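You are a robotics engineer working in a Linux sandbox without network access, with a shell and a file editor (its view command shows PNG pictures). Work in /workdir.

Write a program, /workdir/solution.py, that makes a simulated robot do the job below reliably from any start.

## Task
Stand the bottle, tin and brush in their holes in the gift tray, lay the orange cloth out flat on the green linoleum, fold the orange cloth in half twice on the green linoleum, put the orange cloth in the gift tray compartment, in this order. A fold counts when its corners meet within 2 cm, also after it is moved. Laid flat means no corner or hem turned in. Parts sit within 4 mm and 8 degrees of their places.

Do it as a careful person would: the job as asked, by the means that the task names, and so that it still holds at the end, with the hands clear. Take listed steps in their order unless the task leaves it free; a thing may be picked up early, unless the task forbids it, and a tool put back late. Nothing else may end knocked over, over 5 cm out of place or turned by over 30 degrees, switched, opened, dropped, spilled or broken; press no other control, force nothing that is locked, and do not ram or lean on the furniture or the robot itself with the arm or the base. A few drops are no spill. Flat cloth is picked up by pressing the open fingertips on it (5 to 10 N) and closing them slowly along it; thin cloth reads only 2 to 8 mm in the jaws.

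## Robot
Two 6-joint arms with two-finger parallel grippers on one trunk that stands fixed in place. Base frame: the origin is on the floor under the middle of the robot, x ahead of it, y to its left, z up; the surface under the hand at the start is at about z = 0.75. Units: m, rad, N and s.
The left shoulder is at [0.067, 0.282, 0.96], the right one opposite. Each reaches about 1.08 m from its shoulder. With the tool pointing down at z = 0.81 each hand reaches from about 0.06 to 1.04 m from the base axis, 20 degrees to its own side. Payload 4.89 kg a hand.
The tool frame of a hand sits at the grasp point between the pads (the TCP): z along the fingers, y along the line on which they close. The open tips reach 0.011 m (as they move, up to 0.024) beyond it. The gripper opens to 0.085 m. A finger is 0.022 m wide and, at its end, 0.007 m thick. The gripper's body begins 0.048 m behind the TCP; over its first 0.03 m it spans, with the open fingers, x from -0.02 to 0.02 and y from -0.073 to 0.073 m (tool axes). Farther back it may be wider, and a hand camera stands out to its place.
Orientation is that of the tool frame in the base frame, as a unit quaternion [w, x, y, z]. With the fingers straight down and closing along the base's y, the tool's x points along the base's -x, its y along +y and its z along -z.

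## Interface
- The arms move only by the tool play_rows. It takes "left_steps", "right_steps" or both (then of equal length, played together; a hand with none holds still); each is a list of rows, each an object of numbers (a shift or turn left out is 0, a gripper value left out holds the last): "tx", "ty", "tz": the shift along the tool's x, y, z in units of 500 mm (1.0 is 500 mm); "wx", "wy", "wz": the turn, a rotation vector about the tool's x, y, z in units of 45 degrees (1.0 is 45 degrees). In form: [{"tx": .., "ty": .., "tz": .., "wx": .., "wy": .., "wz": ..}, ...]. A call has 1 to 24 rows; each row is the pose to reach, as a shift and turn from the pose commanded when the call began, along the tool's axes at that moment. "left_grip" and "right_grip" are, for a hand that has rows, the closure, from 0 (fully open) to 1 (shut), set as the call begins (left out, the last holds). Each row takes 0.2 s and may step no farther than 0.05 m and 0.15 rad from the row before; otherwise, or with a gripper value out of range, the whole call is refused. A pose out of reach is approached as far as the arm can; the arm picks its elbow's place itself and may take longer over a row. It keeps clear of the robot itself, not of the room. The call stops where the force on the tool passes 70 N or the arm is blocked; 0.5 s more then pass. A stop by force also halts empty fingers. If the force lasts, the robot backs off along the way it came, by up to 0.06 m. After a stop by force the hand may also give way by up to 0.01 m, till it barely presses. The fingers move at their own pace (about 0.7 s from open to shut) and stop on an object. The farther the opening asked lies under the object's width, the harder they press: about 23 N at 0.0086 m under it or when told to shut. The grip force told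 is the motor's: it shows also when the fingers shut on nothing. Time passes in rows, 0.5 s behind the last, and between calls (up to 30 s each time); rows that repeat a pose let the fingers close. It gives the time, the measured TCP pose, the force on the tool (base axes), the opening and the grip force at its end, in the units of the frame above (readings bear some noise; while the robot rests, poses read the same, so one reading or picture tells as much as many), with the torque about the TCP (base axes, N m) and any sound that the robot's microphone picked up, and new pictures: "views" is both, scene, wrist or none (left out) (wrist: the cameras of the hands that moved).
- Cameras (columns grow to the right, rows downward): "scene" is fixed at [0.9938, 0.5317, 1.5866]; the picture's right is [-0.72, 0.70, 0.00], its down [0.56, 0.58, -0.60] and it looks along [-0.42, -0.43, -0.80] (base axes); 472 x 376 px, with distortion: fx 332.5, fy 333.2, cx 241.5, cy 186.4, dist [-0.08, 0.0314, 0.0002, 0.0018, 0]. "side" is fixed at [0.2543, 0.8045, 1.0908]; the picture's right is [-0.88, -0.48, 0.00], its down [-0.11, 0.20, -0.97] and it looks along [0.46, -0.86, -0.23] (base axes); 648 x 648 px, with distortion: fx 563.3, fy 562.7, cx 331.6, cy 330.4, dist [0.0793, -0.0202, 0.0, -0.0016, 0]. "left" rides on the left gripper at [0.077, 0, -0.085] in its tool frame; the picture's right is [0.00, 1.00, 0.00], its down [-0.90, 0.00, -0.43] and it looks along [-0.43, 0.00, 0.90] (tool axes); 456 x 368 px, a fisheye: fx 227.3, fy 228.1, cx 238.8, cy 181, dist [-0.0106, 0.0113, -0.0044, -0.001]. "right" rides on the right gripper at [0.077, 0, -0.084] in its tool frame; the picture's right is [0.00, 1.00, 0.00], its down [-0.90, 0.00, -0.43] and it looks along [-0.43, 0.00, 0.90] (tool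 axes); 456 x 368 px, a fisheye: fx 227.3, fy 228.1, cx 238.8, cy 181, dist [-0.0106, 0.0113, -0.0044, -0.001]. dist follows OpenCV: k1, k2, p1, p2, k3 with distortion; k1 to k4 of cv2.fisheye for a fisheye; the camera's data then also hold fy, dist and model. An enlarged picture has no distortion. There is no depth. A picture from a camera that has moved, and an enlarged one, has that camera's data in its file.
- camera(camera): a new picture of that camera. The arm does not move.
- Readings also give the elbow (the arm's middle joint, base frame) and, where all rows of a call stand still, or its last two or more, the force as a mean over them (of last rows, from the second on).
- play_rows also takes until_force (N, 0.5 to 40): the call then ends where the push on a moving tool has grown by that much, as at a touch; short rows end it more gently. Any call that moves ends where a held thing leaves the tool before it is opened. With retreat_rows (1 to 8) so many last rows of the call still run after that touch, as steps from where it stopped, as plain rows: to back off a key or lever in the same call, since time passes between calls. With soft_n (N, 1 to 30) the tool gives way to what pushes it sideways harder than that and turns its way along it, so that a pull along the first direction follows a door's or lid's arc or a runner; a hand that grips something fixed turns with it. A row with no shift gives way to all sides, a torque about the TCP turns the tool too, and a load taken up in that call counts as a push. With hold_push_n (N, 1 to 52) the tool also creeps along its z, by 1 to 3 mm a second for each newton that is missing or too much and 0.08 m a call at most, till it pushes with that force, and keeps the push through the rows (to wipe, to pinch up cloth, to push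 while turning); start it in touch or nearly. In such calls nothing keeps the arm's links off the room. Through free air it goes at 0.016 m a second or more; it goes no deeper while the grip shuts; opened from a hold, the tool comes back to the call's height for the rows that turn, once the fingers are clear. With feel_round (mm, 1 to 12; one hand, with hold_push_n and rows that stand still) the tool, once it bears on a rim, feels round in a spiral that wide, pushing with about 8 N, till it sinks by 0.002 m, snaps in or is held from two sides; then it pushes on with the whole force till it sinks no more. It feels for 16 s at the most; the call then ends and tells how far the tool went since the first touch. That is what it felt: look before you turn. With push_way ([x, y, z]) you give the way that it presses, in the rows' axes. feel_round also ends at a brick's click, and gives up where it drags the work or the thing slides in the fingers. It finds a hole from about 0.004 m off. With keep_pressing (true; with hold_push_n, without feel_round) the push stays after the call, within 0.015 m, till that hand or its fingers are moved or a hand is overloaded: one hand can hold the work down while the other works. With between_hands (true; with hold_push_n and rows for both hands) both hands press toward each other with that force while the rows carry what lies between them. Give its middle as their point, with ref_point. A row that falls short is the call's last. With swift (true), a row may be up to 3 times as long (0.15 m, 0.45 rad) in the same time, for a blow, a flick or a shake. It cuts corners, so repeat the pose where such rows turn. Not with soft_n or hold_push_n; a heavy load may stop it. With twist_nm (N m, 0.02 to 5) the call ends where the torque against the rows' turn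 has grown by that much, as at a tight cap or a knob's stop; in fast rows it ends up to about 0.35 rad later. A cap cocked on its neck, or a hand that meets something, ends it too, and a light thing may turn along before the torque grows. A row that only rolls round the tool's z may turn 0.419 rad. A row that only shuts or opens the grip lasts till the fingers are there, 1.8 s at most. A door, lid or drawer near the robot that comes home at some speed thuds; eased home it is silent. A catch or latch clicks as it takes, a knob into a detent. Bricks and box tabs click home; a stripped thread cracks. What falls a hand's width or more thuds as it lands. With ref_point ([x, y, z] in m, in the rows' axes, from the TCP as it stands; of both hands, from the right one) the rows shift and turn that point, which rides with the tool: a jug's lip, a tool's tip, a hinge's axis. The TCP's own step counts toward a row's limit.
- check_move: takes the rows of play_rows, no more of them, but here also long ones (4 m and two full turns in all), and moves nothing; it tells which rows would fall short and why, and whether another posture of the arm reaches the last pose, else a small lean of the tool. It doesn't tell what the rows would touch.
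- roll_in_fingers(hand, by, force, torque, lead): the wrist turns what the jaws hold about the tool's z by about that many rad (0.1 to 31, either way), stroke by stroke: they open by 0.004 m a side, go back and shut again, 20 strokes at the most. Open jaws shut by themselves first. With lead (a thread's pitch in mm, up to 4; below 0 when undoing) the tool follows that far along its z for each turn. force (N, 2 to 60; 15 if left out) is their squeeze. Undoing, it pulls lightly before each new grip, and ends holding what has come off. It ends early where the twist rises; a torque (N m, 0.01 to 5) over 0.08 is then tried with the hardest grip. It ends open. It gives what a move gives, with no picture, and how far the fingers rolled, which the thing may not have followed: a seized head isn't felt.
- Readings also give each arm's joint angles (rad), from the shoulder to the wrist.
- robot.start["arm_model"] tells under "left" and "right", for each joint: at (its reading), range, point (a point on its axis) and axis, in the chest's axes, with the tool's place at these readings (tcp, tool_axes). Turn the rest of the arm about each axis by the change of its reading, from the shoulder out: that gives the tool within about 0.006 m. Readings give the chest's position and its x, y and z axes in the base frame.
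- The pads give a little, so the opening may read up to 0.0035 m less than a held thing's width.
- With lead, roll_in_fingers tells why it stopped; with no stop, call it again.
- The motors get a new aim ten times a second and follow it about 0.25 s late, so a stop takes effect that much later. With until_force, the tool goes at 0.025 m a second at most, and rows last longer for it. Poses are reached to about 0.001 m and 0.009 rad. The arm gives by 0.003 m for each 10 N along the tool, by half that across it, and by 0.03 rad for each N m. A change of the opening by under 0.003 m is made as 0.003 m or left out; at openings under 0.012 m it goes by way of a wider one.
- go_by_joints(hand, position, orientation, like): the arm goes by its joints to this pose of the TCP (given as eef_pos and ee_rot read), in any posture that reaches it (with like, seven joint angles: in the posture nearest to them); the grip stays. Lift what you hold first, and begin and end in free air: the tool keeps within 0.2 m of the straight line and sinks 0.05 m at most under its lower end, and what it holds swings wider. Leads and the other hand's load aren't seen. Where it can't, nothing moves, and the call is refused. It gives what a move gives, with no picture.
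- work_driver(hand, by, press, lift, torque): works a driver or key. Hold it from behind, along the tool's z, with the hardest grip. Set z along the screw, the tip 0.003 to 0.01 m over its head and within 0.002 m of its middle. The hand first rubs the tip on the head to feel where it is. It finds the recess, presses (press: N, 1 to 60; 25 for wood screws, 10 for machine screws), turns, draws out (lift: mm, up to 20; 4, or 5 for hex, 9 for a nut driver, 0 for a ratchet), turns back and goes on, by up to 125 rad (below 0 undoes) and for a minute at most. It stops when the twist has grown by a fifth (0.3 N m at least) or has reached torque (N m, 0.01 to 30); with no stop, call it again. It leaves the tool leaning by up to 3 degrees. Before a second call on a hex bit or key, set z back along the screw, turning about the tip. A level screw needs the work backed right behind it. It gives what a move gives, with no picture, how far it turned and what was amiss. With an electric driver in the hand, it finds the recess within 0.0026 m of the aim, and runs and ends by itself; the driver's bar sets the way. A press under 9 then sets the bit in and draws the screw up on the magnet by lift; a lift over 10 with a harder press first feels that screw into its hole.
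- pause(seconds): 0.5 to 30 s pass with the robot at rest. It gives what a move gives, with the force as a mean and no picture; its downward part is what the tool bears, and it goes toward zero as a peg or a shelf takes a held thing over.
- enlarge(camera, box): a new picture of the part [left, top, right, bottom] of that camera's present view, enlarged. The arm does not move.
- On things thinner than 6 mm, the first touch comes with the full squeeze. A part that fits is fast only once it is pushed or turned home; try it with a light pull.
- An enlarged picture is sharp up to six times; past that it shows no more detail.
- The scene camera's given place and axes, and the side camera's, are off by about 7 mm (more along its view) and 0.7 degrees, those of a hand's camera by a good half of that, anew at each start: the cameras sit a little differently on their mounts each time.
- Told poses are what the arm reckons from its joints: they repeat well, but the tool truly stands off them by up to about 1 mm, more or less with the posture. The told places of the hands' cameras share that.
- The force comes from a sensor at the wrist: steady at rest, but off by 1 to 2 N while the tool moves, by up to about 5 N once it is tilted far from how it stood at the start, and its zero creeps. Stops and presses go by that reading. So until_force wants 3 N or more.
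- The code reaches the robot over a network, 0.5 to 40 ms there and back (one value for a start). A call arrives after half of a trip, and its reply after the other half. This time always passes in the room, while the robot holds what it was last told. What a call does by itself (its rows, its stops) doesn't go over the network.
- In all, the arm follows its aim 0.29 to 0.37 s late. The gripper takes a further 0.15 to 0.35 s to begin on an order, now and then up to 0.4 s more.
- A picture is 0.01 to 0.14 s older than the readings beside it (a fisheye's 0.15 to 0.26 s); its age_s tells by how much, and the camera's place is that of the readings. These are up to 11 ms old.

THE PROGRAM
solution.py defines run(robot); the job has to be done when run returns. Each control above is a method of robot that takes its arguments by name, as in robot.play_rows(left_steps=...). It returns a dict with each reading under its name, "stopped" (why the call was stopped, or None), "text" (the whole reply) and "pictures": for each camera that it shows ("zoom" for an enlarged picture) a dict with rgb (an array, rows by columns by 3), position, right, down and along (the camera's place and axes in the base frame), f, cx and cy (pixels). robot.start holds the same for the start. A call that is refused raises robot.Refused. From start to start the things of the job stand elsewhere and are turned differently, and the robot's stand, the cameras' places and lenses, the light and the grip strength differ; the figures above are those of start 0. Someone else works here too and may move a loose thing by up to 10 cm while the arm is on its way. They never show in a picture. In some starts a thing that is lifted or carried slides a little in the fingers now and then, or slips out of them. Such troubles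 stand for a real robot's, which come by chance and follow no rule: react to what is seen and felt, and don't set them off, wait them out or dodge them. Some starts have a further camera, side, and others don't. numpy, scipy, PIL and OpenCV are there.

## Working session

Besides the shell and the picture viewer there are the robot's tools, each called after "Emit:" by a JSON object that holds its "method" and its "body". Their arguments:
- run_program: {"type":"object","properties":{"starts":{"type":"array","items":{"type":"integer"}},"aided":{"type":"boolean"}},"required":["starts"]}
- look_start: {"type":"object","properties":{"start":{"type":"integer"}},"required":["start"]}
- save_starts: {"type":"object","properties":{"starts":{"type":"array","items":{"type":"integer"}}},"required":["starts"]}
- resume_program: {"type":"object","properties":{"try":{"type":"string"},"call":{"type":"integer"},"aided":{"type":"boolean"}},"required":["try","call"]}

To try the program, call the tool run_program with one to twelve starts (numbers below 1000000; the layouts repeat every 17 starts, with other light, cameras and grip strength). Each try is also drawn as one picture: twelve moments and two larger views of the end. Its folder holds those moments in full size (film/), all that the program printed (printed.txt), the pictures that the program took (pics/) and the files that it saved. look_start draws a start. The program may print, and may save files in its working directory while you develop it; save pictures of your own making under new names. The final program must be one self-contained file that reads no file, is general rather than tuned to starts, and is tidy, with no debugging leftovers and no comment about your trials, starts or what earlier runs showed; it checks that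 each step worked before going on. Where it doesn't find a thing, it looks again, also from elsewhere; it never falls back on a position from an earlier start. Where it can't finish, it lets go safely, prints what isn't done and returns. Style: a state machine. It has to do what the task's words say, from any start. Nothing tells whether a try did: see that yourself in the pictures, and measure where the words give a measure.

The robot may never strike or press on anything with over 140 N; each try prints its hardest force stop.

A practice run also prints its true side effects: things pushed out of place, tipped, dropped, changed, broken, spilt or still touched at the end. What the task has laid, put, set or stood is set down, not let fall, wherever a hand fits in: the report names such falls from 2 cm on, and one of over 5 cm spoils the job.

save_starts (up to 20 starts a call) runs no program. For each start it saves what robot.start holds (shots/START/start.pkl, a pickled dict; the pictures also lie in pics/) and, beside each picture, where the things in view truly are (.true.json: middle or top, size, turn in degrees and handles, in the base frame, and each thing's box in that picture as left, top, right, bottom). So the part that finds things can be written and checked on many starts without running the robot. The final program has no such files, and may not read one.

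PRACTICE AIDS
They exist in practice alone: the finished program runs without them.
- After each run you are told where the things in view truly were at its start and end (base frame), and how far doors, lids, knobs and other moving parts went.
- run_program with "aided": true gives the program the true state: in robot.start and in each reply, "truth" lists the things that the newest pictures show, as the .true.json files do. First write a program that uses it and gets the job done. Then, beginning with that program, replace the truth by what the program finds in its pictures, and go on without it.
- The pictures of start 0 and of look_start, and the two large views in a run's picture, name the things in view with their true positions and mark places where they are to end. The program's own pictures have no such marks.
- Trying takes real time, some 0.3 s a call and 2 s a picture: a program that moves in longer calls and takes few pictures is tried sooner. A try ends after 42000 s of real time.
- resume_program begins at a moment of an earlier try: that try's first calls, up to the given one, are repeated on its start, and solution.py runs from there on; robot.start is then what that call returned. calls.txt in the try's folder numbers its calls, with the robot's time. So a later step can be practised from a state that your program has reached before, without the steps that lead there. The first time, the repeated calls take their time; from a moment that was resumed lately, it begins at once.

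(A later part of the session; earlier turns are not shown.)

```bash
cd /workdir/dev; cat cloth.py lay.py
```

```text
# ---------------------------------------------------------------- handling the cloth

CLOTH_PLACE = (-0.033, 0.038)
TIPS = tip_reach(0)


def by_tips(tips, rot):
    """The tool's pose with its shut finger tips at this point."""
    return tips - rot[:, 2] * TIPS, rot


class NoRoom(Trouble):
    def __init__(self, xy):
        super().__init__("there is no room to pinch the cloth")
        self.xy = xy


class Cloth:
    """Finds the cloth, slides it, takes hold of it and lets it go."""

    def __init__(self, bench):
        self.bench, self.arms, self.eyes = bench, bench.arms, bench.eyes
        self.seen_at = None
        self.holding = []

    @property
    def place(self):
        return self.bench.on_lino(*CLOTH_PLACE)

    def idle(self, *busy):
        return {h: self.bench.parked(h) for h in HANDS if h not in busy and h not in self.holding}

    def read(self, pic, xy, half, z=TABLE + 0.002):
        return Sheet(pic, xy, half, z, self.bench.lino, self.bench.things["tray"])

    def view(self, hand, xy, half, z=TABLE + 0.002):
        """Looks down on a patch with one hand, with the other out of the way."""
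        pos, home = at(xy, TABLE + 1.55 * half), self.arms.homeward(hand, xy)
        while self.arms.spare_reach(hand, pos, tool()) < 0.012:
            pos[:2] += 0.01 * home
        while self.bench.room(hand, pos, tool(), FULL_OPENING, self.bench.things) < 0.015 and pos[2] < 1.15:
            pos[2] += 0.02
        self.bench.travel(FULL_OPENING, **{hand: (pos, tool())}, **self.idle(hand))
        sheet = self.read(self.eyes.close(hand, xy, half, z), xy, half, z)
        self.seen_at = sheet.middle
        return sheet

    def look(self):
        """Finds the cloth, wherever it lies, and gives a view of the whole of it."""
        places = [self.bench.on_lino(x, y) for x, y in ((0, 0.28), (0, 0), (0.05, -0.25), (0.15, 0.2))]
        for xy in [self.seen_at] * (self.seen_at is not None) + places:
            for half in (0.19, 0.19, 0.24):
                try:
                    sheet = self.view("left" if xy[1] > self.bench.lino[1] - 0.12 else "right", xy, half)
                except NotSeen:
                    break
                if not sheet.hidden.any() or half > 0.2:
                    return sheet
                xy = sheet.middle
        raise Trouble("the cloth is not to be seen")

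    def press(self, hands, force):
        """Lets hands that hover just over the cloth sink until they bear on it."""
        free = {h: self.arms.force(h)[2] for h in hands}
        for _ in range(4):
            self.arms.grip(hands, None, 3, hold_push_n=force)
            if all(self.arms.force(h)[2] - free[h] > 0.55 * force for h in hands):
                break

    def glide(self, start, end, turn=0.0, opening=0.06, level=TABLE):
        """Presses on the cloth at start and slides it as a whole, turning it."""
        arms, z = self.arms, level + tip_reach(opening)
        hand = max(HANDS, key=lambda h: min(arms.spare_reach(h, at(xy, z + 0.05), tool()) for xy in (start, end)))
        self.bench.travel(opening, **{hand: (at(start, z + 0.075), tool(-turn / 2))}, **self.idle(hand))
        self.bench.move({hand: (at(start, z + 0.025), None)}, {hand: (at(start, z + 0.007), None), "step": 0.009})
        self.press([hand], 6)
        arms.go({hand: (at(end, arms.pos(hand)[2]), tool(turn / 2))}, step=0.014, rest=1, hold_push_n=6)
        self.seen_at = self.seen_at + arms.pos(hand)[:2] - start
        self.bench.lift_off([hand], 0.07)

    def shove(self, sheet, shift):
        """Slides the cloth by this much, pressing as near to its middle as there is room; off the tray it is lifted."""
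        depth = ndimage.distance_transform_edt(sheet.mask)[::10, ::10]

        def room(xy):
            balls = placed(gripper_balls(0.03), *by_tips(at(xy, TABLE), tool()))
            return min(clearance(balls, self.bench.things), xy[0] - self.bench.edge - 0.02, 0.01)

        start = max(sheet.plan.xy[::10, ::10][depth > min(15, 0.7 * depth.max())], key=lambda xy: room(xy) - 0.03 * norm(xy - sheet.middle))
        if room(start) < 0 and self.on_tray(sheet):
            return self._fetch(sheet.middle)
        self.glide(start, start + shift, opening=0.03)

    def on_tray(self, sheet):
        return outside(self.bench.things["tray"].local(sheet.middle), TRAY_HALF) < 0

    def _fetch(self, near):
        """Pinches the cloth up out of the compartment, well away from its walls, and lays it on the linoleum."""
        arms, tray = self.arms, self.bench.things["tray"]
        xy = tray.world(COMPARTMENT[0] + np.clip(tray.local(near) - COMPARTMENT[0], -0.04, 0.04))
        self.bench.travel(0.07, right=(at(xy, TRAY_TOP + 0.07), tool()), **self.idle("right"))
        arms.go(dict(right=(at(xy, TRAY_FLOOR + 0.02), None)), step=0.01, until_force=6)
        for opening in (0.07, 0.05, 0.035, 0.02, 0):
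            arms.grip(["right"], opening, 2, hold_push_n=7)
        self.holding = ["right"]
        self.bench.lift_off(["right"], 0.27)
        self.check_hold()
        self.let_go()

    def _stance(self, hand, xy, inward, opening, liked):
        """The pose with both finger tips on the table round xy, closing along inward."""
        options = []
        for yaw in wrap(heading(inward) + np.array([-0.5, 0.5]) * np.pi):
            for pitch in (0, 0.1, -0.1, 0.2, -0.2, 0.35, -0.35):
                rot = tool(yaw, pitch)
                pos = at(xy, TABLE + 0.001 + 0.011 * abs(pitch)) - rot[:, 2] * tip_reach(opening)
                room = min(self.bench.room(hand, pos, rot, opening, self.bench.things),
                           2 * self.arms.spare_reach(hand, pos + UP * 0.04, rot), 0.008)
                options.append((room - 0.01 * abs(pitch) - 0.0002 * abs(yaw - liked) - (abs(yaw) > 2.3), len(options), pos, rot))
        if max(options)[0] < -0.002:
            raise NoRoom(xy)
        return max(options)[2:]

    def nip(self, holds, depth, margin, liked=0.0):
        """At each hand's hold one finger presses the cloth down at this depth, while the other, from a margin
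        outside, sweeps the edge up against it."""
        arms, hands, opening = self.arms, list(holds), depth + margin
        poses = {h: self._stance(h, hold.xy + hold.inward * (depth - opening / 2), hold.inward, opening, liked)
                 for h, hold in holds.items()}
        raised = lambda by, **step: dict({h: (pos + UP * by, rot) for h, (pos, rot) in poses.items()}, **step)
        self.bench.travel(opening, **raised(0.07), **self.idle(*hands))
        self.bench.move(raised(0.02), raised(0.004, step=0.008))
        arms.grip(hands, None, 2, hold_push_n=7)
        for rest in np.linspace(opening, 0, int(opening / 0.02) + 2)[1:]:
            stop = {h: (arms.pos(h) + at(holds[h].inward, 0) * (opening - rest) / 2, None) for h in hands}
            arms.go(stop, rest=1, opening=rest, hold_push_n=7)
            opening = rest
        self.holding = self.holding + hands
        self.bench.lift_off(hands, 0.008)

    def empty_hands(self):
        return [h for h in self.holding if self.arms.opening(h) < 0.0006]

    def check_hold(self):
        if self.empty_hands():
            raise Trouble("the cloth is not in the fingers")

    def carry(self, *stops, step=0.035, **options):
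        """Takes the finger tips through the stops."""
        self.bench.move(*[{h: by_tips(*leg) for h, leg in stop.items()} for stop in stops], step=step, **options)
        self.check_hold()

    def release(self, ways_out, rise=0.004):
        """Opens the fingers a little and draws them out sideways, so that what they held falls that way."""
        hands = list(ways_out)
        self.arms.grip(hands, 0.015)
        self.holding = []
        self.arms.go({h: (self.arms.pos(h) + at(out, rise), None) for h, out in ways_out.items()}, step=0.013)
        self.bench.lift_off(hands, 0.08)

    def let_go(self):
        """Lays down on the linoleum whatever of the cloth a hand still holds."""
        arms, held = self.arms, [h for h in self.holding if h not in self.empty_hands()]
        for hand in self.empty_hands():
            arms.go({hand: (at(arms.pos(hand), max(arms.pos(hand)[2], TABLE + 0.14)), None)}, opening=0.03)
        self.holding = held
        if not held:
            return
        tips = np.mean([arms.tips(h) for h in held], 0)
        if tips[2] > TABLE + 0.04 or tips[0] < self.bench.lino[0] - LINO:
            self.bench.travel(**self.idle())
            trail = -AHEAD if len(held) > 1 else unit((-0.3, SIDE[held[0]]))
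            length = min(tips[2] - TABLE, 0.3)
            path = [at(self.place - trail * 0.2 * length, max(tips[2], TABLE + 0.07)), at(self.place + trail * 0.45 * length, TABLE + 0.025)]
            rots = {h: leaned(tool(np.clip(yaw_of(arms.rot(h)), -1.5, 1.5)), (0, -SIDE[h]), 0.4) for h in held}
            spots = {h: at(arms.tips(h) - tips, 0) for h in held}
            arms.go({h: (arms.pos(h) + UP * (path[0][2] - tips[2]), None) for h in held},
                    *[{h: by_tips(point + spots[h], rots[h]) for h in held} for point in path], step=0.035)
            self.seen_at = self.place
        self.holding = []
        arms.grip(held, 0.04)
        self.bench.lift_off(held, 0.1)


# ---------------------------------------------------------------- laying the cloth out

class Spreader:
    """Opens the cloth by hanging it from two places on its edge, and smooths it once it lies as a square."""

    def __init__(self, cloth):
        self.cloth, self.bench, self.arms = cloth, cloth.bench, cloth.arms
        self.spent = []
        self.smoothed = False
        self.areas = []
        self.cramped = None

    def lies_flat(self, sheet):
        return sheet.is_flat() and self._on_lino(sheet)

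    def _on_lino(self, sheet):
        return outside(sheet.quad, (LINO, LINO), self.bench.lino).max() < -0.002

    def improve(self, sheet):
        """Makes one move that brings the cloth nearer to lying flat on the linoleum."""
        cloth, off, cramped, self.cramped = self.cloth, self.cloth.place - sheet.middle, self.cramped, None
        if sheet.is_open():
            self.areas = []
        if sheet.is_flat() or sheet.is_open() and norm(off) > 0.05:
            cloth.glide(sheet.middle, cloth.place, wrap(-heading(sheet.quad[1] - sheet.quad[0]), np.pi / 2))
        elif norm(off - (0, 0.02)) > 0.09:
            cloth.shove(sheet, off - (0, 0.03))
            self.spent = []
        elif cramped is not None:
            cloth.shove(sheet, 0.045 * unit(cloth.place - cramped))
        elif not sheet.is_open():
            self._open(sheet)
        elif not self.smoothed and sheet.area > 0.9 * CLOTH ** 2:
            self.smoothed = True
            self._smooth(sheet.quad)
        else:
            self._lay_by_hem(*[sheet.quad[k] + unit(sheet.quad[3 - k] - sheet.quad[k]) * 1.4 * max(0, sheet.cuts[k] - 0.008)
                               for k in (2, 1)])

    def _open(self, sheet):
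        """Takes a crumpled cloth by the two likeliest ends of a hem."""
        self.areas.append(sheet.area)
        fresh = lambda hold: all(norm(hold.xy - xy) > 0.035 for xy in self.spent)
        hems = [hem for hem in sheet.hems() if any(map(fresh, hem))]
        pair = hems[0] if hems else self._rough_pair(sheet)
        stalled = len(self.areas) > 3 and max(self.areas[-3:]) < max(self.areas[:-3]) + 0.03 * CLOTH ** 2
        if stalled or not pair:
            self.areas = []
            return self._draw_out(min(sheet.holds(), key=lambda hold: hold.flaw + 3 * (not fresh(hold))))
        if hems:
            self._lay_by_hem(pair[0].xy, pair[1].xy, pair)
        else:
            self._lay_roughly(*pair)

    def _rough_pair(self, sheet):
        """Two holds across the far side of a heap, with room for both hands."""
        holds, pairs = sheet.holds(), []
        doubt = lambda hold: 0.5 * hold.flaw - 20 * hold.xy[0] + 1.5 * sum(norm(hold.xy - xy) < 0.03 for xy in self.spent)
        for left in holds:
            for right in holds:
                span = left.xy - right.xy
                skew = abs(wrap(heading(span) - np.pi / 2))
                if 0.15 < norm(span) < CLOTH + 0.015 and skew < 0.9:
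                    pairs.append((doubt(left) + doubt(right) + 3 * skew, len(pairs), left, right))
        return min(pairs)[2:] if pairs else None

    def _nip(self, holds, depth, margin, liked=0.0):
        """Nips the cloth, deeper where that came to nothing before."""
        misses = max(sum(norm(hold.xy - xy) < 0.03 for xy in self.spent) for hold in holds.values())
        try:
            self.cloth.nip(holds, depth + 0.006 * min(misses, 2), margin, liked)
        except NoRoom as trouble:
            self.cramped = trouble.xy
            raise
        self.spent += [holds[h].xy for h in self.cloth.empty_hands() if h in holds]
        self.cloth.check_hold()

    def _draw_out(self, hold):
        """Hangs the cloth from one place and lays it down at full length."""
        hand = max(HANDS, key=lambda h: self.arms.spare_reach(h, at(hold.xy, TABLE + 0.05), tool()) + 0.05 * SIDE[h])
        self._nip({hand: hold}, 0.036, 0.014)
        tips, top = self.arms.tips(hand), at(self.cloth.place - (0.02, 0.05 * SIDE[hand]), TABLE + 0.38)
        self.cloth.carry({hand: (tips + (top - tips) * (0.2, 0.2, 0.5), self.arms.rot(hand))},
                         {hand: (top, leaned(tool(), (0.6, -SIDE[hand]), 0.6))}, step=0.045, rest=2)
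        self.cloth.let_go()
        self.spent = [self.arms.tips(hand)[:2]]

    def _lay_roughly(self, left, right):
        """Takes two holds one after the other, the first hand leaning out of the second one's way."""
        self._nip(dict(left=left), 0.036, 0.014)
        self.cloth.carry(dict(left=(self.arms.tips("left") + UP * 0.006, leaned(self.arms.rot("left"), right.xy - left.xy, 0.7))))
        self._nip(dict(right=right), 0.036, 0.016)
        self._drape({h: leaned(tool(), (0, -SIDE[h]), 0.5) for h in HANDS}, 0.12, self.cloth.place[1] + 0.025)

    def _lay_by_hem(self, left, right, corners=None):
        """Takes the hem between two corners by its ends, square to it."""
        holds = {}
        for hand, xy, other, corner in zip(HANDS, (left, right), (right, left), corners or (None, None)):
            along = max(corner.hems, key=lambda u: u @ (other - xy)) if corner else unit(other - xy)
            inward = across(along) * np.sign(across(along) @ (corner.inward if corner else self.cloth.seen_at - xy))
            holds[hand] = Hold(xy + along * 0.013, inward, 0)
        self._nip(holds, 0.03, 0.009, -np.pi / 2)
        turn = wrap(np.pi / 2 - heading(left - right))
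        rots = {h: tool(np.pi / 2 * np.sign(yaw_of(self.arms.rot(h)) + turn)) for h in HANDS}
        self._drape(rots, 0.05, self.cloth.place[1])

    def _drape(self, rots, slack, y):
        """Hangs the cloth from both hands, draws its top taut and lays it down toward the robot."""
        arms, cloth, length = self.arms, self.cloth, CLOTH - 0.025
        rots = {h: leaned(rot, AHEAD, 0.75) for h, rot in rots.items()}
        abreast = lambda x, z, span: {h: (np.array([x, y + SIDE[h] * span / 2, z]), rots[h]) for h in HANDS}
        far, near, top = cloth.place[0] + CLOTH / 2 + 0.035, cloth.place[0] - CLOTH / 2 + 0.025, TABLE + length + 0.025
        span = norm((arms.tips("left") - arms.tips("right"))[:2]) - 0.01
        while min(arms.spare_reach(h, *by_tips(*leg)) for width in (span, CLOTH) for h, leg in abreast(far, top, width).items()) < 0.006:
            far -= 0.005
        hang = abreast(far, top, span)
        cloth.carry({h: (arms.tips(h) + (hang[h][0] - arms.tips(h)) * (0.1, 0.1, 0.3), arms.rot(h)) for h in HANDS}, hang, rest=2)
        arms.go(dict(left=(arms.pos("left") + (0, slack, 0), None)), step=0.0035, until_force=3)
        cloth.check_hold()
        span, far = norm(arms.tips("left") - arms.tips("right")) - 0.005, far - 0.01
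        cloth.carry(*[abreast(far + (near - far) * t - 0.025 * np.sin(np.pi * t), TABLE + length + (0.015 - length) * t, span)
                      for t in np.linspace(0, 1, 14)], step=0.045)
        self.spent = [arms.tips(h)[:2] + (-0.02, 0.015 * SIDE[h]) for h in HANDS]
        cloth.release(dict.fromkeys(HANDS, -0.037 * AHEAD))
        cloth.seen_at, self.smoothed = cloth.place, False

    def _smooth(self, quad):
        """Strokes the corners outward, two opposite ones at a time, and stretches the cloth between them."""
        for ends in ((3, 1), (2, 0)):
            def tips(depth, z, **step):
                for hand, k in zip(HANDS, ends):
                    inward = unit(quad.mean(0) - quad[k])
                    step[hand] = (at(quad[k] + inward * depth, z + TIPS), tool(wrap(heading(inward) - np.pi / 2, np.pi)))
                return step

            self.bench.travel(0.008, **tips(0.059, TABLE + 0.06))
            self.bench.move(tips(0.059, TABLE + 0.02), tips(0.059, TABLE + 0.004, step=0.008), tips(0.018, TABLE + 0.004, step=0.011), rest=1)
            self.cloth.press(HANDS, 5)
            self.arms.go(tips(0.009, self.arms.tips("left")[2]), step=0.003, rest=1, hold_push_n=5)
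            self.bench.lift_off(HANDS, 0.06)
```

```bash
cd /workdir/dev; cat fold.py job.py
```

```text
# ---------------------------------------------------------------- folding the cloth and putting it away

OVERHANG, DIP, SPLAY = 0.026, 0.35, 1.2
SLACK = 0.007  # Cloth that lies loose is this much shorter than cloth that is drawn out.
LANDING_DIPS = (0.65, 0.8, 0.98)
HALF_DIAGONAL = CLOTH / np.sqrt(8)


def scooping(hand):
    """How a hand comes in from the side, along the table's edge."""
    return facing(way(-SIDE[hand] * SPLAY), DIP, -SIDE[hand])


def flip(hand, start, end, dip):
    """The way of a hand's finger tips through a fold; it turns over with its corner and lands at this dip."""
    halfway = leaned(tool(SIDE[hand] * np.pi / 2), (0, -SIDE[hand]), 1.1)
    landed = facing(way(np.pi + SIDE[hand] * SPLAY), dip, SIDE[hand])
    turns = Slerp([0, 0.5, 1], Rotation.from_matrix([scooping(hand), halfway, landed]))
    arc = ((0, 0, 0), (0.1, 0.25, 0.1), (0.25, 0.58, 0.25), (0.5, 0.82, 0.5), (0.75, 0.62, 0.75), (0.9, 0.3, 0.9), (1, 0, 1))
    return [(at(start + (end - start) * t, TABLE + 0.016 + 0.004 * t + rise * norm(end - start) / 2), turns(turned).as_matrix())
            for t, rise, turned in arc]


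def swept(path):
    """The room that the shut gripper takes up along such a way, and as it is drawn out at the end."""
    tips, rot = path[-1]
    path = path + [(tips - at(unit(rot[:2, 2]), 0) * 0.036, rot)]
    return np.vstack([placed(gripper_balls(0.015), *by_tips(*leg)) for leg in path])


class Folder:
    """Takes the cloth by its faces where it is slid over the table's edge, which leaves no pleats in it."""

    def __init__(self, cloth):
        self.cloth, self.bench, self.arms = cloth, cloth.bench, cloth.arms
        self.open_way = None

    def needed_room(self):
        """The room beside the cloth's place that laying out and folding take up, as balls."""
        points, _ = rim((CLOTH / 2, CLOTH / 2), self.cloth.place, 0.02)
        start = np.array([self.bench.edge - 0.014, self.cloth.place[1] - CLOTH / 2 + 0.022])
        balls = swept(flip("right", start, start + AHEAD * (CLOTH - 0.02), LANDING_DIPS[-1])) + (0, 0, 0, 0.008)
        return np.vstack([np.c_[points, np.tile((TABLE + 0.12, 0.1), (len(points), 1))], balls[balls[:, 2] < TABLE + 0.15]])

    def _to_edge(self, sheet, side):
        """Slides the cloth until the side from this corner to the one before it overhangs the table's edge evenly.

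        Gives the view of it there, and its length from each hand's corner to the far end.
        """
        edge, quad = self.bench.edge, np.roll(sheet.quad, -side, 0)
        lengths = dict.fromkeys(HANDS, CLOTH)
        for _ in range(6):
            if quad[:, 0].min() > edge + 0.004:
                lengths = dict(right=norm(quad[0] - quad[1]) + SLACK, left=norm(quad[3] - quad[2]) + SLACK)
            for hand, near, far in (("right", 0, 1), ("left", 3, 2)):
                quad[near] = quad[far] + unit(quad[near] - quad[far]) * lengths[hand]
            if np.abs(edge - quad[[0, 3], 0] - OVERHANG).max() < 0.004 and abs(quad[:, 1].mean() - self.cloth.place[1]) < 0.015:
                return sheet, lengths
            turn = wrap(np.pi / 2 - heading(quad[3] - quad[0]))
            goal = np.array([edge + np.mean(list(lengths.values())) / 2 - OVERHANG + 0.04 * (abs(turn) > 0.3), self.cloth.place[1]])
            self.cloth.glide(quad.mean(0), goal, turn)
            area, sheet = sheet.area, self.cloth.view("left", goal, 0.18)
            if abs(sheet.area / area - 1) > 0.15:
                raise Trouble("the cloth has not slid as a whole")
            quad = sheet.quad.copy()
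        raise Trouble("the cloth does not come to lie at the table's edge")

    def _under(self, rots, tips, opening, **step):
        """The poses with the tip of each hand's lower finger at its point."""
        for hand, rot in rots.items():
            step[hand] = (tips[hand] - rot[:, 2] * tip_reach(opening) + rot[:, 1] * np.sign(rot[2, 1]) * opening / 2, rot)
        return step

    def _scoop_ends(self, places):
        """Comes in from both sides under the overhanging hem and takes its ends by their faces."""
        rots = {h: scooping(h) for h in HANDS}

        def under(back, out, z, opening, **step):
            x = self.bench.edge - 0.011 * np.sin(SPLAY) - out
            tips = {h: np.array([x, places[h], TABLE + z]) - at(unit(rots[h][:2, 2]), 0) * back for h in HANDS}
            return self._under(rots, tips, opening, **step)

        self.bench.travel(0.058, **under(0.05, 0.003, 0.06, 0.058))
        self.bench.move(under(0.05, 0.003, -0.028, 0.058))
        self.bench.move(under(0, 0.003, -0.028, 0.058, step=0.02))
        self.cloth.holding = list(HANDS)
        self.arms.go(under(0, 0.004, -0.004, 0.016, step=0.005), opening=0.016)
        self.arms.go(under(0, 0.004, 0, 0), rest=2, opening=0)
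        self.cloth.check_hold()

    def _flips(self, starts, ends):
        """The stops of both hands through a fold, landing as flat as there is room."""
        paths = [max((flip(h, starts[h], ends[h], dip) for dip in LANDING_DIPS),
                     key=lambda path: min(0.008, clearance(swept(path), self.bench.things))) for h in HANDS]
        return [dict(zip(HANDS, legs)) for legs in zip(*paths)]

    def _drift(self, hand, corner):
        """How far the corner that a hand is making for has been dragged."""
        out = np.array([1, SIDE[hand]])
        try:
            sheet = self.cloth.read(self.bench.eyes.wide(hand), corner - 0.02 * out, 0.06)
        except NotSeen:
            return np.zeros(2)
        return np.clip(sheet.corner_near(corner, out) - corner, -0.035, 0.02)

    def fold(self, sheet, side):
        """Lays the corners of one side, from this corner to the one before it, on those of the opposite side."""
        arms, edge = self.arms, self.bench.edge
        sheet, lengths = self._to_edge(sheet, side)
        far = dict(left=sheet.quad[2], right=sheet.quad[1])
        brink = sheet.line[np.abs(sheet.line[:, 0] - edge - 0.014) < 0.008, 1]
        hems = {h: np.median(brink[SIDE[h] * (brink - sheet.middle[1]) > 0]) for h in HANDS}
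        self._scoop_ends({h: hems[h] - SIDE[h] * 0.022 for h in HANDS})
        starts, ends = {h: arms.tips(h)[:2] - (0, SIDE[h] * 0.001) for h in HANDS}, {}
        for hand, start in starts.items():
            axis = unit(far[hand] - (edge + 0.014, hems[hand]))
            ends[hand] = start + axis * (2 * (far[hand] - start) @ axis - lengths[hand])
        self.cloth.carry(*self._flips(starts, ends)[:5], step=0.025)
        ends = {h: ends[h] + self._drift(h, far[h]) for h in HANDS}
        stretch = max(0, norm(ends["left"] - ends["right"]) - norm(starts["left"] - starts["right"]))
        ends = {h: ends[h] - (0, SIDE[h] * stretch / 2) for h in HANDS}
        self.cloth.carry(*self._flips(starts, ends)[5:], step=0.025)
        self.cloth.release({h: -0.036 * unit(arms.rot(h)[:2, 2]) for h in HANDS})
        self.cloth.seen_at = (far["left"] + far["right"]) / 2 - AHEAD * CLOTH / 4
        self.open_way = np.pi / 4

    def corner_to_edge(self, sheet):
        """Slides the folded cloth until its four loose corners point over the table's edge; gives its pose there."""
        y = max(0.05, self.bench.lino[1] + 0.05)
        for _ in range(4):
            middle = sheet.quad.mean(0)
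            aim = self.open_way + np.mean([wrap(heading(xy - middle) - self.open_way, np.pi / 2) for xy in sheet.quad])
            turn, self.open_way = wrap(np.pi - aim), np.pi
            if abs(turn) < 0.12:
                goal = np.array([self.bench.edge + HALF_DIAGONAL - 0.045, y])
                self.cloth.glide(middle, goal, turn, 0.05)
                return Pose(goal, np.pi / 4)
            goal = np.array([self.bench.edge + HALF_DIAGONAL + 0.012, y])
            self.cloth.glide(middle, goal, turn * 1.03, 0.05)
            sheet = self.cloth.view("left", goal, 0.14)
            if not sheet.is_folded(CLOTH / 2, CLOTH / 2):
                raise Trouble("the folded cloth has not slid as a whole")
        raise Trouble("the folded cloth does not turn")

    def scoop_corner(self, y):
        """Takes the overhanging corner by its faces with the right hand, lifting it on the lower finger."""
        rots = dict(right=facing(AHEAD, DIP, 1))
        under = lambda out, z, opening, **step: self._under(
            rots, dict(right=np.array([self.bench.edge - out, y, TABLE + z])), opening, **step)
        self.bench.travel(FULL_OPENING, **under(0.056, 0.06, FULL_OPENING), **self.cloth.idle("right"))
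        self.bench.move(under(0.066, -0.05, FULL_OPENING), under(0.008, -0.05, FULL_OPENING, step=0.02),
                        under(0.009, -0.012, FULL_OPENING, step=0.02))
        self.cloth.holding = ["right"]
        for opening, out, z in ((0.05, 0.007, -0.008), (0.02, 0.007, -0.004), (0, 0.004, 0)):
            self.arms.go(under(out, z, opening), rest=2, opening=opening)
        self.cloth.check_hold()

    def way_in(self, things, depth=0.037):
        """The roomiest way of laying the cloth, held at this depth by a corner, along a diagonal of the compartment:
        the room, the way from that corner inward, the hand's orientation and the path of its finger tips."""
        tray, length, ways = things["tray"], 2 * HALF_DIAGONAL - depth, []
        around = {name: pose for name, pose in things.items() if name not in ("tray", "stack")}
        for inward in way(tray.yaw + np.pi / 4 + np.arange(4) * np.pi / 2).T:
            end = tray.world(COMPARTMENT[0]) + inward * (0.008 - HALF_DIAGONAL + depth)
            path = [at(end + inward * ahead, TRAY_FLOOR + z) for ahead, z in (
                (length + 0.02, length + 0.04), (length - 0.02, length - 0.005), (length * 0.4, length * 0.5), (0, 0.016))]
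            for dip in (0.88, 1.05, 1.2) * bool(inward[0] > -0.4):
                rot = facing(inward, dip, 1)
                room = min(self.bench.room("right", *by_tips(point, rot), 0.015, around)
                           for point in (*path, path[-1] + at(-depth * inward, 0.016)))
                ways.append((min(room, 0.012) + 0.002 * inward[0] - 0.01 * dip, len(ways), room, inward, rot, path))
        return max(ways)[2:]

    def lay_in(self):
        """Hangs the folded cloth from its corner and lays it down in the compartment."""
        arms = self.arms
        _, inward, rot, path = self.way_in(self.bench.things)
        start, level = arms.tips("right"), facing(AHEAD, 0.88, 1)
        legs = ((start + UP * 0.02, arms.rot("right")), (start + (0.05, 0, 0.11), level),
                (at(start + (0.12, 0, 0), path[0][2]), level), (path[0], rot))
        self.cloth.carry(*[dict(right=leg) for leg in legs], step=0.03, rest=3)
        self.cloth.carry(*[dict(right=(point, rot)) for point in path[1:]], step=0.025)
        self.cloth.release(dict(right=-0.039 * inward), 0.016)
        self.cloth.seen_at = self.bench.things["tray"].world(COMPARTMENT[0])


# ---------------------------------------------------------------- the job

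class State(Enum):
    """The steps of the job: what each has to bring about, and how often it may be entered."""
    SURVEY = ("finding the things", 3)
    SET_UPRIGHT = ("standing a fallen part up", 12)
    STAND_PARTS = ("standing the parts in their holes", 30)
    MAKE_ROOM = ("clearing the linoleum", 8)
    LAY_FLAT = ("laying the cloth out flat", 45)
    FOLD_ONCE = ("the first fold", 5)
    FOLD_TWICE = ("the second fold", 6)
    STOW = ("putting the cloth in the compartment", 5)
    TIDY_UP = ("putting the tray back and checking it", 8)
    DONE = ("done", 0)


class Job:
    """Each state's method does a step, checks it and gives the next state; after trouble the hands let go and the
    state is entered again."""

    def __init__(self, robot):
        self.robot, self.bench = robot, Bench(robot)
        self.tray, self.cloth = Tray(self.bench), Cloth(self.bench)
        self.spreader, self.folder = Spreader(self.cloth), Folder(self.cloth)
        self.sheet, self.stowed = None, False

    def run(self):
        state, visits = State.SURVEY, Counter()
        while state is not State.DONE and visits[state] < state.value[1]:
            visits[state] += 1
            try:
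                state = getattr(self, state.name.lower())()
            except (Trouble, self.robot.Refused) as trouble:
                print(f"Trouble with {state.value[0]}: {trouble}.")
                self.let_go()
        self.withdraw()
        if state is not State.DONE:
            steps = list(State)
            print("Not done: " + ", ".join(step.value[0] for step in steps[steps.index(state):-1]) + ".")

    def let_go(self):
        self.sheet = None
        for action in (self.tray.let_go, self.cloth.let_go, self.raise_hands):
            try:
                action()
            except (Trouble, self.robot.Refused) as trouble:
                print(f"Trouble with letting go: {trouble}.")

    def raise_hands(self):
        arms = self.bench.arms
        for hand in HANDS:
            if arms.pos(hand)[2] < TABLE + 0.12 and not self.tray.grasp:
                arms.grip([hand], min(arms.opening(hand) + 0.016, FULL_OPENING))
                if arms.pos(hand)[2] < TABLE + 0.03 and arms.rot(hand)[2, 2] > -0.5:
                    arms.go({hand: (arms.pos(hand) - at(unit(arms.rot(hand)[:2, 2]), 0) * 0.05, None)})
                self.bench.lift_off([hand], TABLE + 0.14 - arms.pos(hand)[2])
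            if arms.spare_reach(hand, arms.pos(hand), arms.rot(hand)) < 0.01:
                arms.go({hand: (arms.pos(hand) + at(arms.homeward(hand, arms.pos(hand)) * 0.05, 0.01), None)})

    def withdraw(self):
        try:
            if self.bench.lino is not None:
                self.bench.travel(**{h: self.bench.parked(h) for h in HANDS})
        except (Trouble, self.robot.Refused) as trouble:
            print(f"Trouble with withdrawing: {trouble}.")

    def view_cloth(self):
        """The newest view of the cloth, if nothing has touched it since; else a new one, with all of it on the table."""
        sheet, self.sheet = self.sheet or self.cloth.look(), None
        if sheet.line[:, 0].min() < self.bench.edge + 0.002:
            self.cloth.shove(sheet, AHEAD * 0.06)
            sheet = self.cloth.look()
        return sheet

    def survey(self):
        self.bench.find_lino()
        self.bench.survey()
        self.bench.find_edge()
        return State.STAND_PARTS

    def set_upright(self):
        name = self.tray.next_part()
        if self.tray.measure(name).fall:
            self.tray.turn_over(name)
        return State.STAND_PARTS

    def stand_parts(self):
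        tray, name = self.tray, self.tray.next_part()
        if name is None:
            return State.TIDY_UP if self.stowed else State.MAKE_ROOM
        tray.find()
        short = lambda pose: tray.lack_of_reach(pose, [middle for middle, _ in HOLES.values()])
        if short(self.bench.things["tray"]) > 0.008 and tray.free_shift(short).any():
            tray.slide(tray.free_shift(short))
        if tray.measure(name).fall:
            return State.SET_UPRIGHT
        tray.take(name)
        tray.set_in()
        if not tray.stands(name):
            raise Trouble(f"the {name} does not stand in its hole")
        return State.STAND_PARTS

    def make_room(self):
        tray, needed = self.tray, self.folder.needed_room()
        fault = lambda pose: max(0, -clearance(needed, tray.solids(pose))) + 0.3 * tray.lack_of_reach(pose, [COMPARTMENT[0]])
        tray.find()
        for _ in range(2):
            shift = tray.free_shift(fault)
            if fault(self.bench.things["tray"]) > 0.005 and norm(shift) > 0.015:
                tray.slide(shift)
        return State.LAY_FLAT

    def lay_flat(self):
        sheet = self.view_cloth()
        if self.spreader.lies_flat(sheet):
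            self.sheet = sheet
            return State.FOLD_ONCE
        self.spreader.improve(sheet)
        return State.LAY_FLAT

    def fold_once(self):
        sheet = self.view_cloth()
        if not sheet.is_flat():
            return State.LAY_FLAT
        self.folder.fold(sheet, 0)
        self.sheet = self.cloth.look()
        return State.FOLD_TWICE

    def fold_twice(self):
        sheet = self.view_cloth()
        if not sheet.is_folded(CLOTH, CLOTH / 2):
            self.sheet = sheet
            return State.LAY_FLAT
        self.folder.fold(sheet, 3 if sheet.sides[0] < sheet.sides[1] else 0)
        self.sheet = self.cloth.look()
        return State.STOW

    def stow(self):
        sheet, things = self.view_cloth(), self.bench.things
        if not sheet.is_folded(CLOTH / 2, CLOTH / 2):
            return State.MAKE_ROOM
        if self.cloth.on_tray(sheet):
            return State.TIDY_UP
        things["stack"] = self.folder.corner_to_edge(sheet)
        try:
            self.bring_back(lambda pose: max(0, 0.006 - self.folder.way_in(dict(things, **self.tray.solids(pose)))[0]))
        finally:
            stack = things.pop("stack")
        self.folder.scoop_corner(stack.xy[1])
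        self.folder.lay_in()
        return State.TIDY_UP

    def bring_back(self, fault):
        """Slides the tray back to where it stood, or as near to that as its pose there has no fault."""
        tray = self.tray
        for _ in range(2):
            home = self.bench.things["tray"].xy - tray.shifted
            shift = tray.free_shift(lambda pose: 0.3 * norm(pose.xy - home) + fault(pose))
            if norm(shift) > 0.025:
                tray.slide(shift)

    def tidy_up(self):
        things, middle, size = self.bench.things, *COMPARTMENT
        self.bring_back(lambda pose: 0)
        try:
            sheet = self.cloth.view("right", things["tray"].world(middle), 0.15, TRAY_FLOOR + 0.008)
        except NotSeen:
            return State.STOW
        self.tray.find()
        self.stowed = sheet.is_folded(CLOTH / 2, CLOTH / 2, 0.015) and self.cloth.on_tray(sheet)
        if not self.stowed:
            return State.STOW
        if outside(things["tray"].local(sheet.line), size, middle).max() > -0.002:
            self.cloth.glide(sheet.middle, things["tray"].world(middle), opening=0.05, level=TRAY_FLOOR)
            return State.TIDY_UP
        return State.DONE if all(self.tray.stands(name) for name in PARTS) else State.STAND_PARTS


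def run(robot):
    Job(robot).run()
```

```bash
cd /workdir/dev; cat spy.py; ls ../runs/028_start63 | head -30; grep -n -m1 '^> make_room' ../runs/028_start63/log.txt; awk '/^> make_room/{exit} {print}' ../runs/028_start63/log.txt | tail -50 | cut -c1-220
```

```text
import pickle, traceback
np.set_printoptions(precision=3,suppress=True,linewidth=200)
_n=[0]; _log=open('log.txt','w')
def keep(tag,**d):
    _n[0]+=1; pickle.dump(d,open('d%03d_%s.pkl'%(_n[0],tag),'wb'))
def log(*a): _log.write(' '.join(map(str,a))+'\n'); _log.flush()
_N={'tray':'oak gift tray','bottle':'oil bottle','tin':'beeswax tin','brush':'wax brush','scrap':'scrap tray','chair':'doll chair'}
_mm=lambda v:'('+','.join('%d'%round(x*1000) for x in v)+')'
class Spy:
    def __init__(s,J):
        global fit_edges,locate,print
        s.J=J; s.B=B=J.bench; s.A=A=B.arms; s.TR={t['name']:t for t in J.robot.start.get('truth',[])}; s.tag='x'; s.calls=0; s.out=[]
        oc=A.call
        def call(name,**a):
            s.calls+=1; r=oc(name,**a)
            for t in r.get('truth') or []: s.TR[t['name']]=t
            if name=='play_rows':
                hs=[h for h in HANDS if h+'_steps' in a]
                log('    c%d %.1f'%(s.calls,r['time']),len(a[hs[0]+'_steps']),{k:(round(v,2) if isinstance(v,float) else v) for k,v in a.items() if 'steps' not in k},*['%s %s F%s w%.1f'%(h[0],A.tips(h).round(4),A.force(h).round(1),A.opening(h)*1000) for h in hs],r.get('stopped') or '',r['text'].split('\n')[0][:200] if 'feel_round' in a else '')
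                if 'until_force' in a and a['until_force']==3: s.side()
            return r
        A.call=call
        for f in('wide','close'):
            def w(*a,_f=getattr(B.eyes,f),_k=f):
                s.calls+=0; p=_f(*a); keep(s.tag+'_'+_k+a[0][0],pic=p,truth=list(s.TR.values()),args=a,lino=B.lino,state={h:(A.pos(h),A.rot(h),A.opening(h)) for h in HANDS}); return p
            setattr(B.eyes,f,w)
        fe,lo,pr=fit_edges,locate,print
        def err(n,p):
            t=s.TR.get(_N.get(n))
            return '%s %.0fdeg'%(_mm(p.xy-t['centre'][:2]),np.degrees(wrap(p.yaw-np.radians(t['yaw']),np.pi))) if t else p.xy
        def fit_edges(n,*a):
            p,q=fe(n,*a); log('   fit',n,'#%d %.2f'%(_n[0],q),err(n,p)); return p,q
        def locate(n,*a,**k):
            p,q=lo(n,*a,**k); log('   loc',n,'#%d %.2f'%(_n[0],q),err(n,p)); return p,q
        def print(*a):
            text=' '.join(map(str,a)); log('!',text,'#%d'%_n[0]); s.out.append('!'+text.split(': ',1)[-1][-50:])
        s.print=pr
        ov=J.cloth.view
        def view(*a,**k):
            sh=ov(*a,**k); log('V #%d'%_n[0],s.cloth(),'a%.3f'%(sh.area/CLOTH**2),'s'+_mm(sh.sides),'c'+_mm(sh.cuts),'b%.0f'%(sh.bulge*1000),'hid' if sh.hidden.any() else ''); return sh
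        J.cloth.view=view
        s.trace(J,*[x.name.lower() for x in State][:-1]); s.trace(J.tray,'measure','turn_over','take','set_in','stands','slide')
        s.trace(J.spreader,'_draw_out','_lay_roughly','_lay_by_hem','_smooth'); s.trace(J.cloth,'glide','let_go','_fetch')
        s.trace(J.folder,'fold','_scoop_ends','scoop_corner','lay_in')
        od=J.folder._drift
        def drift(h,xy):
            s.tag='drift'; r=od(h,xy); t=s.TR.get('orange cloth'); c=np.array(t['own_corners'] if t else [[0,0,0]]); c=c[c[:,2]<.78]
            log('D #%d'%_n[0],h[0],_mm(r),'true',*[_mm(p[:2]-xy) for p in c if norm(p[:2]-xy)<.06]); return r
        J.folder._drift=drift
        on=J.cloth.nip
        def nip(holds,*a):
            on(holds,*a); t=s.TR.get('orange cloth')
            near=lambda xy:min((round(norm(np.array(c[:2])-xy)*1000),i) for i,c in enumerate(t['own_corners'])) if t else ''
            log('N',*['%s%s f%.1f %s w%.1f'%(h[0],_mm(x.xy),x.flaw,near(x.xy),A.opening(h)*1000) for h,x in holds.items()])
        J.cloth.nip=nip
    def cloth(s):
        t=s.TR.get('orange cloth')
        if not t: return ''
        c=np.array(t['own_corners']); d=np.linalg.norm(c[:,None]-c,axis=2); h=np.linalg.norm((c[:,None]-c)[...,:2],axis=2)
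        pair=min((max(d[0,1],d[2,3]),max(h[0,1],h[2,3])),(max(d[0,3],d[1,2]),max(h[0,3],h[1,2])))
        return 'lo%.2f top%d z%s pair%s all%s'%(t['lies_open'],round((t['top_z']-.75)*1000),_mm(c[:,2]-.75),_mm(pair),_mm((d.max(),h.max())))
    def side(s):
        if 'side' in s.J.robot.start['pictures']:
            r=s.A.call('camera',camera='side'); keep(s.tag+'_side',pic=r['pictures']['side'],truth=r.get('truth'))
    def trace(s,obj,*names):
        for n in names:
            def w(*a,_f=getattr(obj,n),_k=n,**k):
                log('>',_k,*[x if isinstance(x,str) else _mm(x) for x in a if isinstance(x,str) or isinstance(x,np.ndarray) and x.ndim==1],'#%d c%d t%.0f'%(_n[0],s.calls,s.A.last['time'])); s.tag=_k.strip('_').replace('_','')
                r=_f(*a,**k)
                if _k in('_scoop_ends','scoop_corner'): s.side()
                if _k in('stands',): log('=',r,{q:s.TR.get(_N[a[0]],{}).get(q) for q in('foot_top_z','tilt')})
                return r
            setattr(obj,n,w)
def run(robot):
    J=Job(robot); J.spy=S=Spy(J); k=int(abs(robot.start['left_eef_pos'][0])*1e4)
    variant(J,k)
    try: J.run()
    except Exception: log(traceback.format_exc()); S.out.append(traceback.format_exc()[-200:])
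    log('END',S.A.last['time'],S.cloth()); S.print(' '.join(S.out)[-300:],S.cloth())
calls.txt
d001_survey_wides.pkl
d002_survey_widel.pkl
d003_survey_wider.pkl
d004_survey_widel.pkl
d005_survey_closel.pkl
d006_survey_wider.pkl
d007_survey_closer.pkl
d008_survey_widel.pkl
d009_survey_closel.pkl
d010_survey_wider.pkl
d011_survey_closer.pkl
d012_survey_widel.pkl
d013_survey_closel.pkl
d014_survey_wider.pkl
d015_survey_closer.pkl
d016_survey_closel.pkl
d017_standparts_wider.pkl
d018_measure_closer.pkl
d019_take_wider.pkl
d020_setin_wider.pkl
d021_setin_closer.pkl
d022_measure_closer.pkl
d023_measure_wider.pkl
d024_standparts_wider.pkl
d025_measure_closer.pkl
d026_take_wider.pkl
d027_setin_wider.pkl
d028_setin_closer.pkl
d029_measure_closer.pkl
104:> make_room #37 c72 t86
   loc tin #25 0.86 (0,0) 86deg
   fit tin #25 1.00 (0,0) 86deg
> take tin #25 c40 t38
    c41 40.8 2 {'right_grip': 0.13, 'swift': True} r [ 0.659 -0.148  0.801] F[ 0.4 -0.2  0.5] w73.9  
   loc tin #26 0.85 (-1,0) 86deg
    c43 43.9 2 {'until_force': 6} r [ 0.659 -0.147  0.773] F[-0.3 -0.3 -0.1] w73.9  
    c44 45.1 1 {'right_grip': 0.55} r [ 0.658 -0.148  0.767] F[-0.1 -0.4  0.5] w49.3  
> set_in #26 c44 t45
    c45 49.4 18 {} r [ 0.772 -0.11   0.81 ] F[-0.3  0.  -0.5] w49.3  
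   fit tray #27 0.75 (-1,0) -1deg
   fit tray #28 0.99 (-1,0) -1deg
    c48 50.6 1 {} r [ 0.772 -0.11   0.809] F[-0.1 -0.5 -0.4] w49.3  
    c49 52.8 9 {'until_force': 4} r [ 0.772 -0.11   0.785] F[0.1 0.2 0. ] w49.3 stopped in row 8 (right hand): the force on the tool changed by as much as was asked; the commanded pose now lies on the row's line, as far 
    c50 54.0 1 {'right_grip': 0.27} r [ 0.772 -0.11   0.788] F[-0.1  0.1 -0.2] w62.4  
    c51 54.9 1 {} r [ 0.772 -0.11   0.818] F[ 0.7 -0.1 -0.1] w62.4  
> stands tin #28 c51 t55
> measure tin #28 c51 t55
    c52 56.5 2 {'right_grip': 0.0, 'swift': True} r [ 0.8   -0.037  0.882] F[ 0.4 -0.3 -0.2] w85.1  
   loc tin #29 0.78 (-1,0) -35deg
   fit tin #29 1.00 (-1,0) -35deg
   fit tray #30 0.95 (-1,0) -1deg
= True {'foot_top_z': [0.768, 0.798], 'tilt': 0}
> stand_parts #30 c54 t56
   fit tray #31 0.95 (-1,0) -1deg
> measure brush #31 c55 t56
    c56 58.6 4 {'right_grip': 0.0, 'swift': True} r [ 0.73  -0.193  0.874] F[-0.1  0.7  0. ] w85.1  
   loc brush #32 0.84 (-1,0) -3deg
   fit brush #32 1.00 (-1,0) -0deg
> take brush #32 c57 t59
    c58 60.8 2 {'right_grip': 0.39, 'swift': True} r [ 0.656 -0.219  0.808] F[ 0.4  0.6 -0.2] w52.4  
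   loc brush #33 0.76 (-2,-3) -3deg
    c60 63.2 2 {'until_force': 6} r [ 0.656 -0.218  0.778] F[0.1 0.1 0. ] w52.4  
    c61 64.6 1 {'right_grip': 0.81} r [ 0.656 -0.218  0.774] F[ 0.1 -0.1 -0.2] w28.0  
> set_in #33 c61 t65
    c62 67.2 10 {} r [ 0.758 -0.181  0.818] F[ 0.5 -0.1  0.2] w28.0  
   fit tray #34 0.56 (-2,-7) -1deg
   fit tray #35 0.62 (-2,-6) -1deg
    c65 68.5 1 {} r [ 0.757 -0.188  0.818] F[ 0.9  0.5 -0.5] w28.0  
    c66 70.2 11 {'until_force': 4} r [ 0.757 -0.188  0.804] F[ 0.4 -0.3  0.5] w28.0 stopped in row 6 (right hand): the force on the tool changed by as much as was asked; the commanded pose now lies on the row's line, as 
    c67 81.9 3 {'hold_push_n': 9, 'feel_round': 5, 'push_way': [0.0, 0.0, 1.0000000000000002]} r [ 0.755 -0.192  0.795] F[ 0.5 -0.3  0.5] w28.0 stopped in row 3 (right hand): it sank and bears again, or is held from two 
    c68 83.1 1 {'right_grip': 0.53} r [ 0.755 -0.192  0.796] F[ 0.3 -0.2 -0.2] w40.0  
    c69 84.0 1 {} r [ 0.755 -0.192  0.822] F[ 0.5  0.2 -0.3] w40.0  
> stands brush #35 c69 t84
> measure brush #35 c69 t84
    c70 85.6 2 {'right_grip': 0.0, 'swift': True} r [ 0.774 -0.111  0.886] F[ 0.5  0.3 -0.2] w84.8  
   loc brush #36 0.72 (0,3) 2deg
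   fit brush #36 0.71 (1,2) 2deg
   fit tray #37 0.94 (-1,0) -0deg
= True {'foot_top_z': [0.76, 0.821], 'tilt': 25}
> stand_parts #37 c72 t86
```

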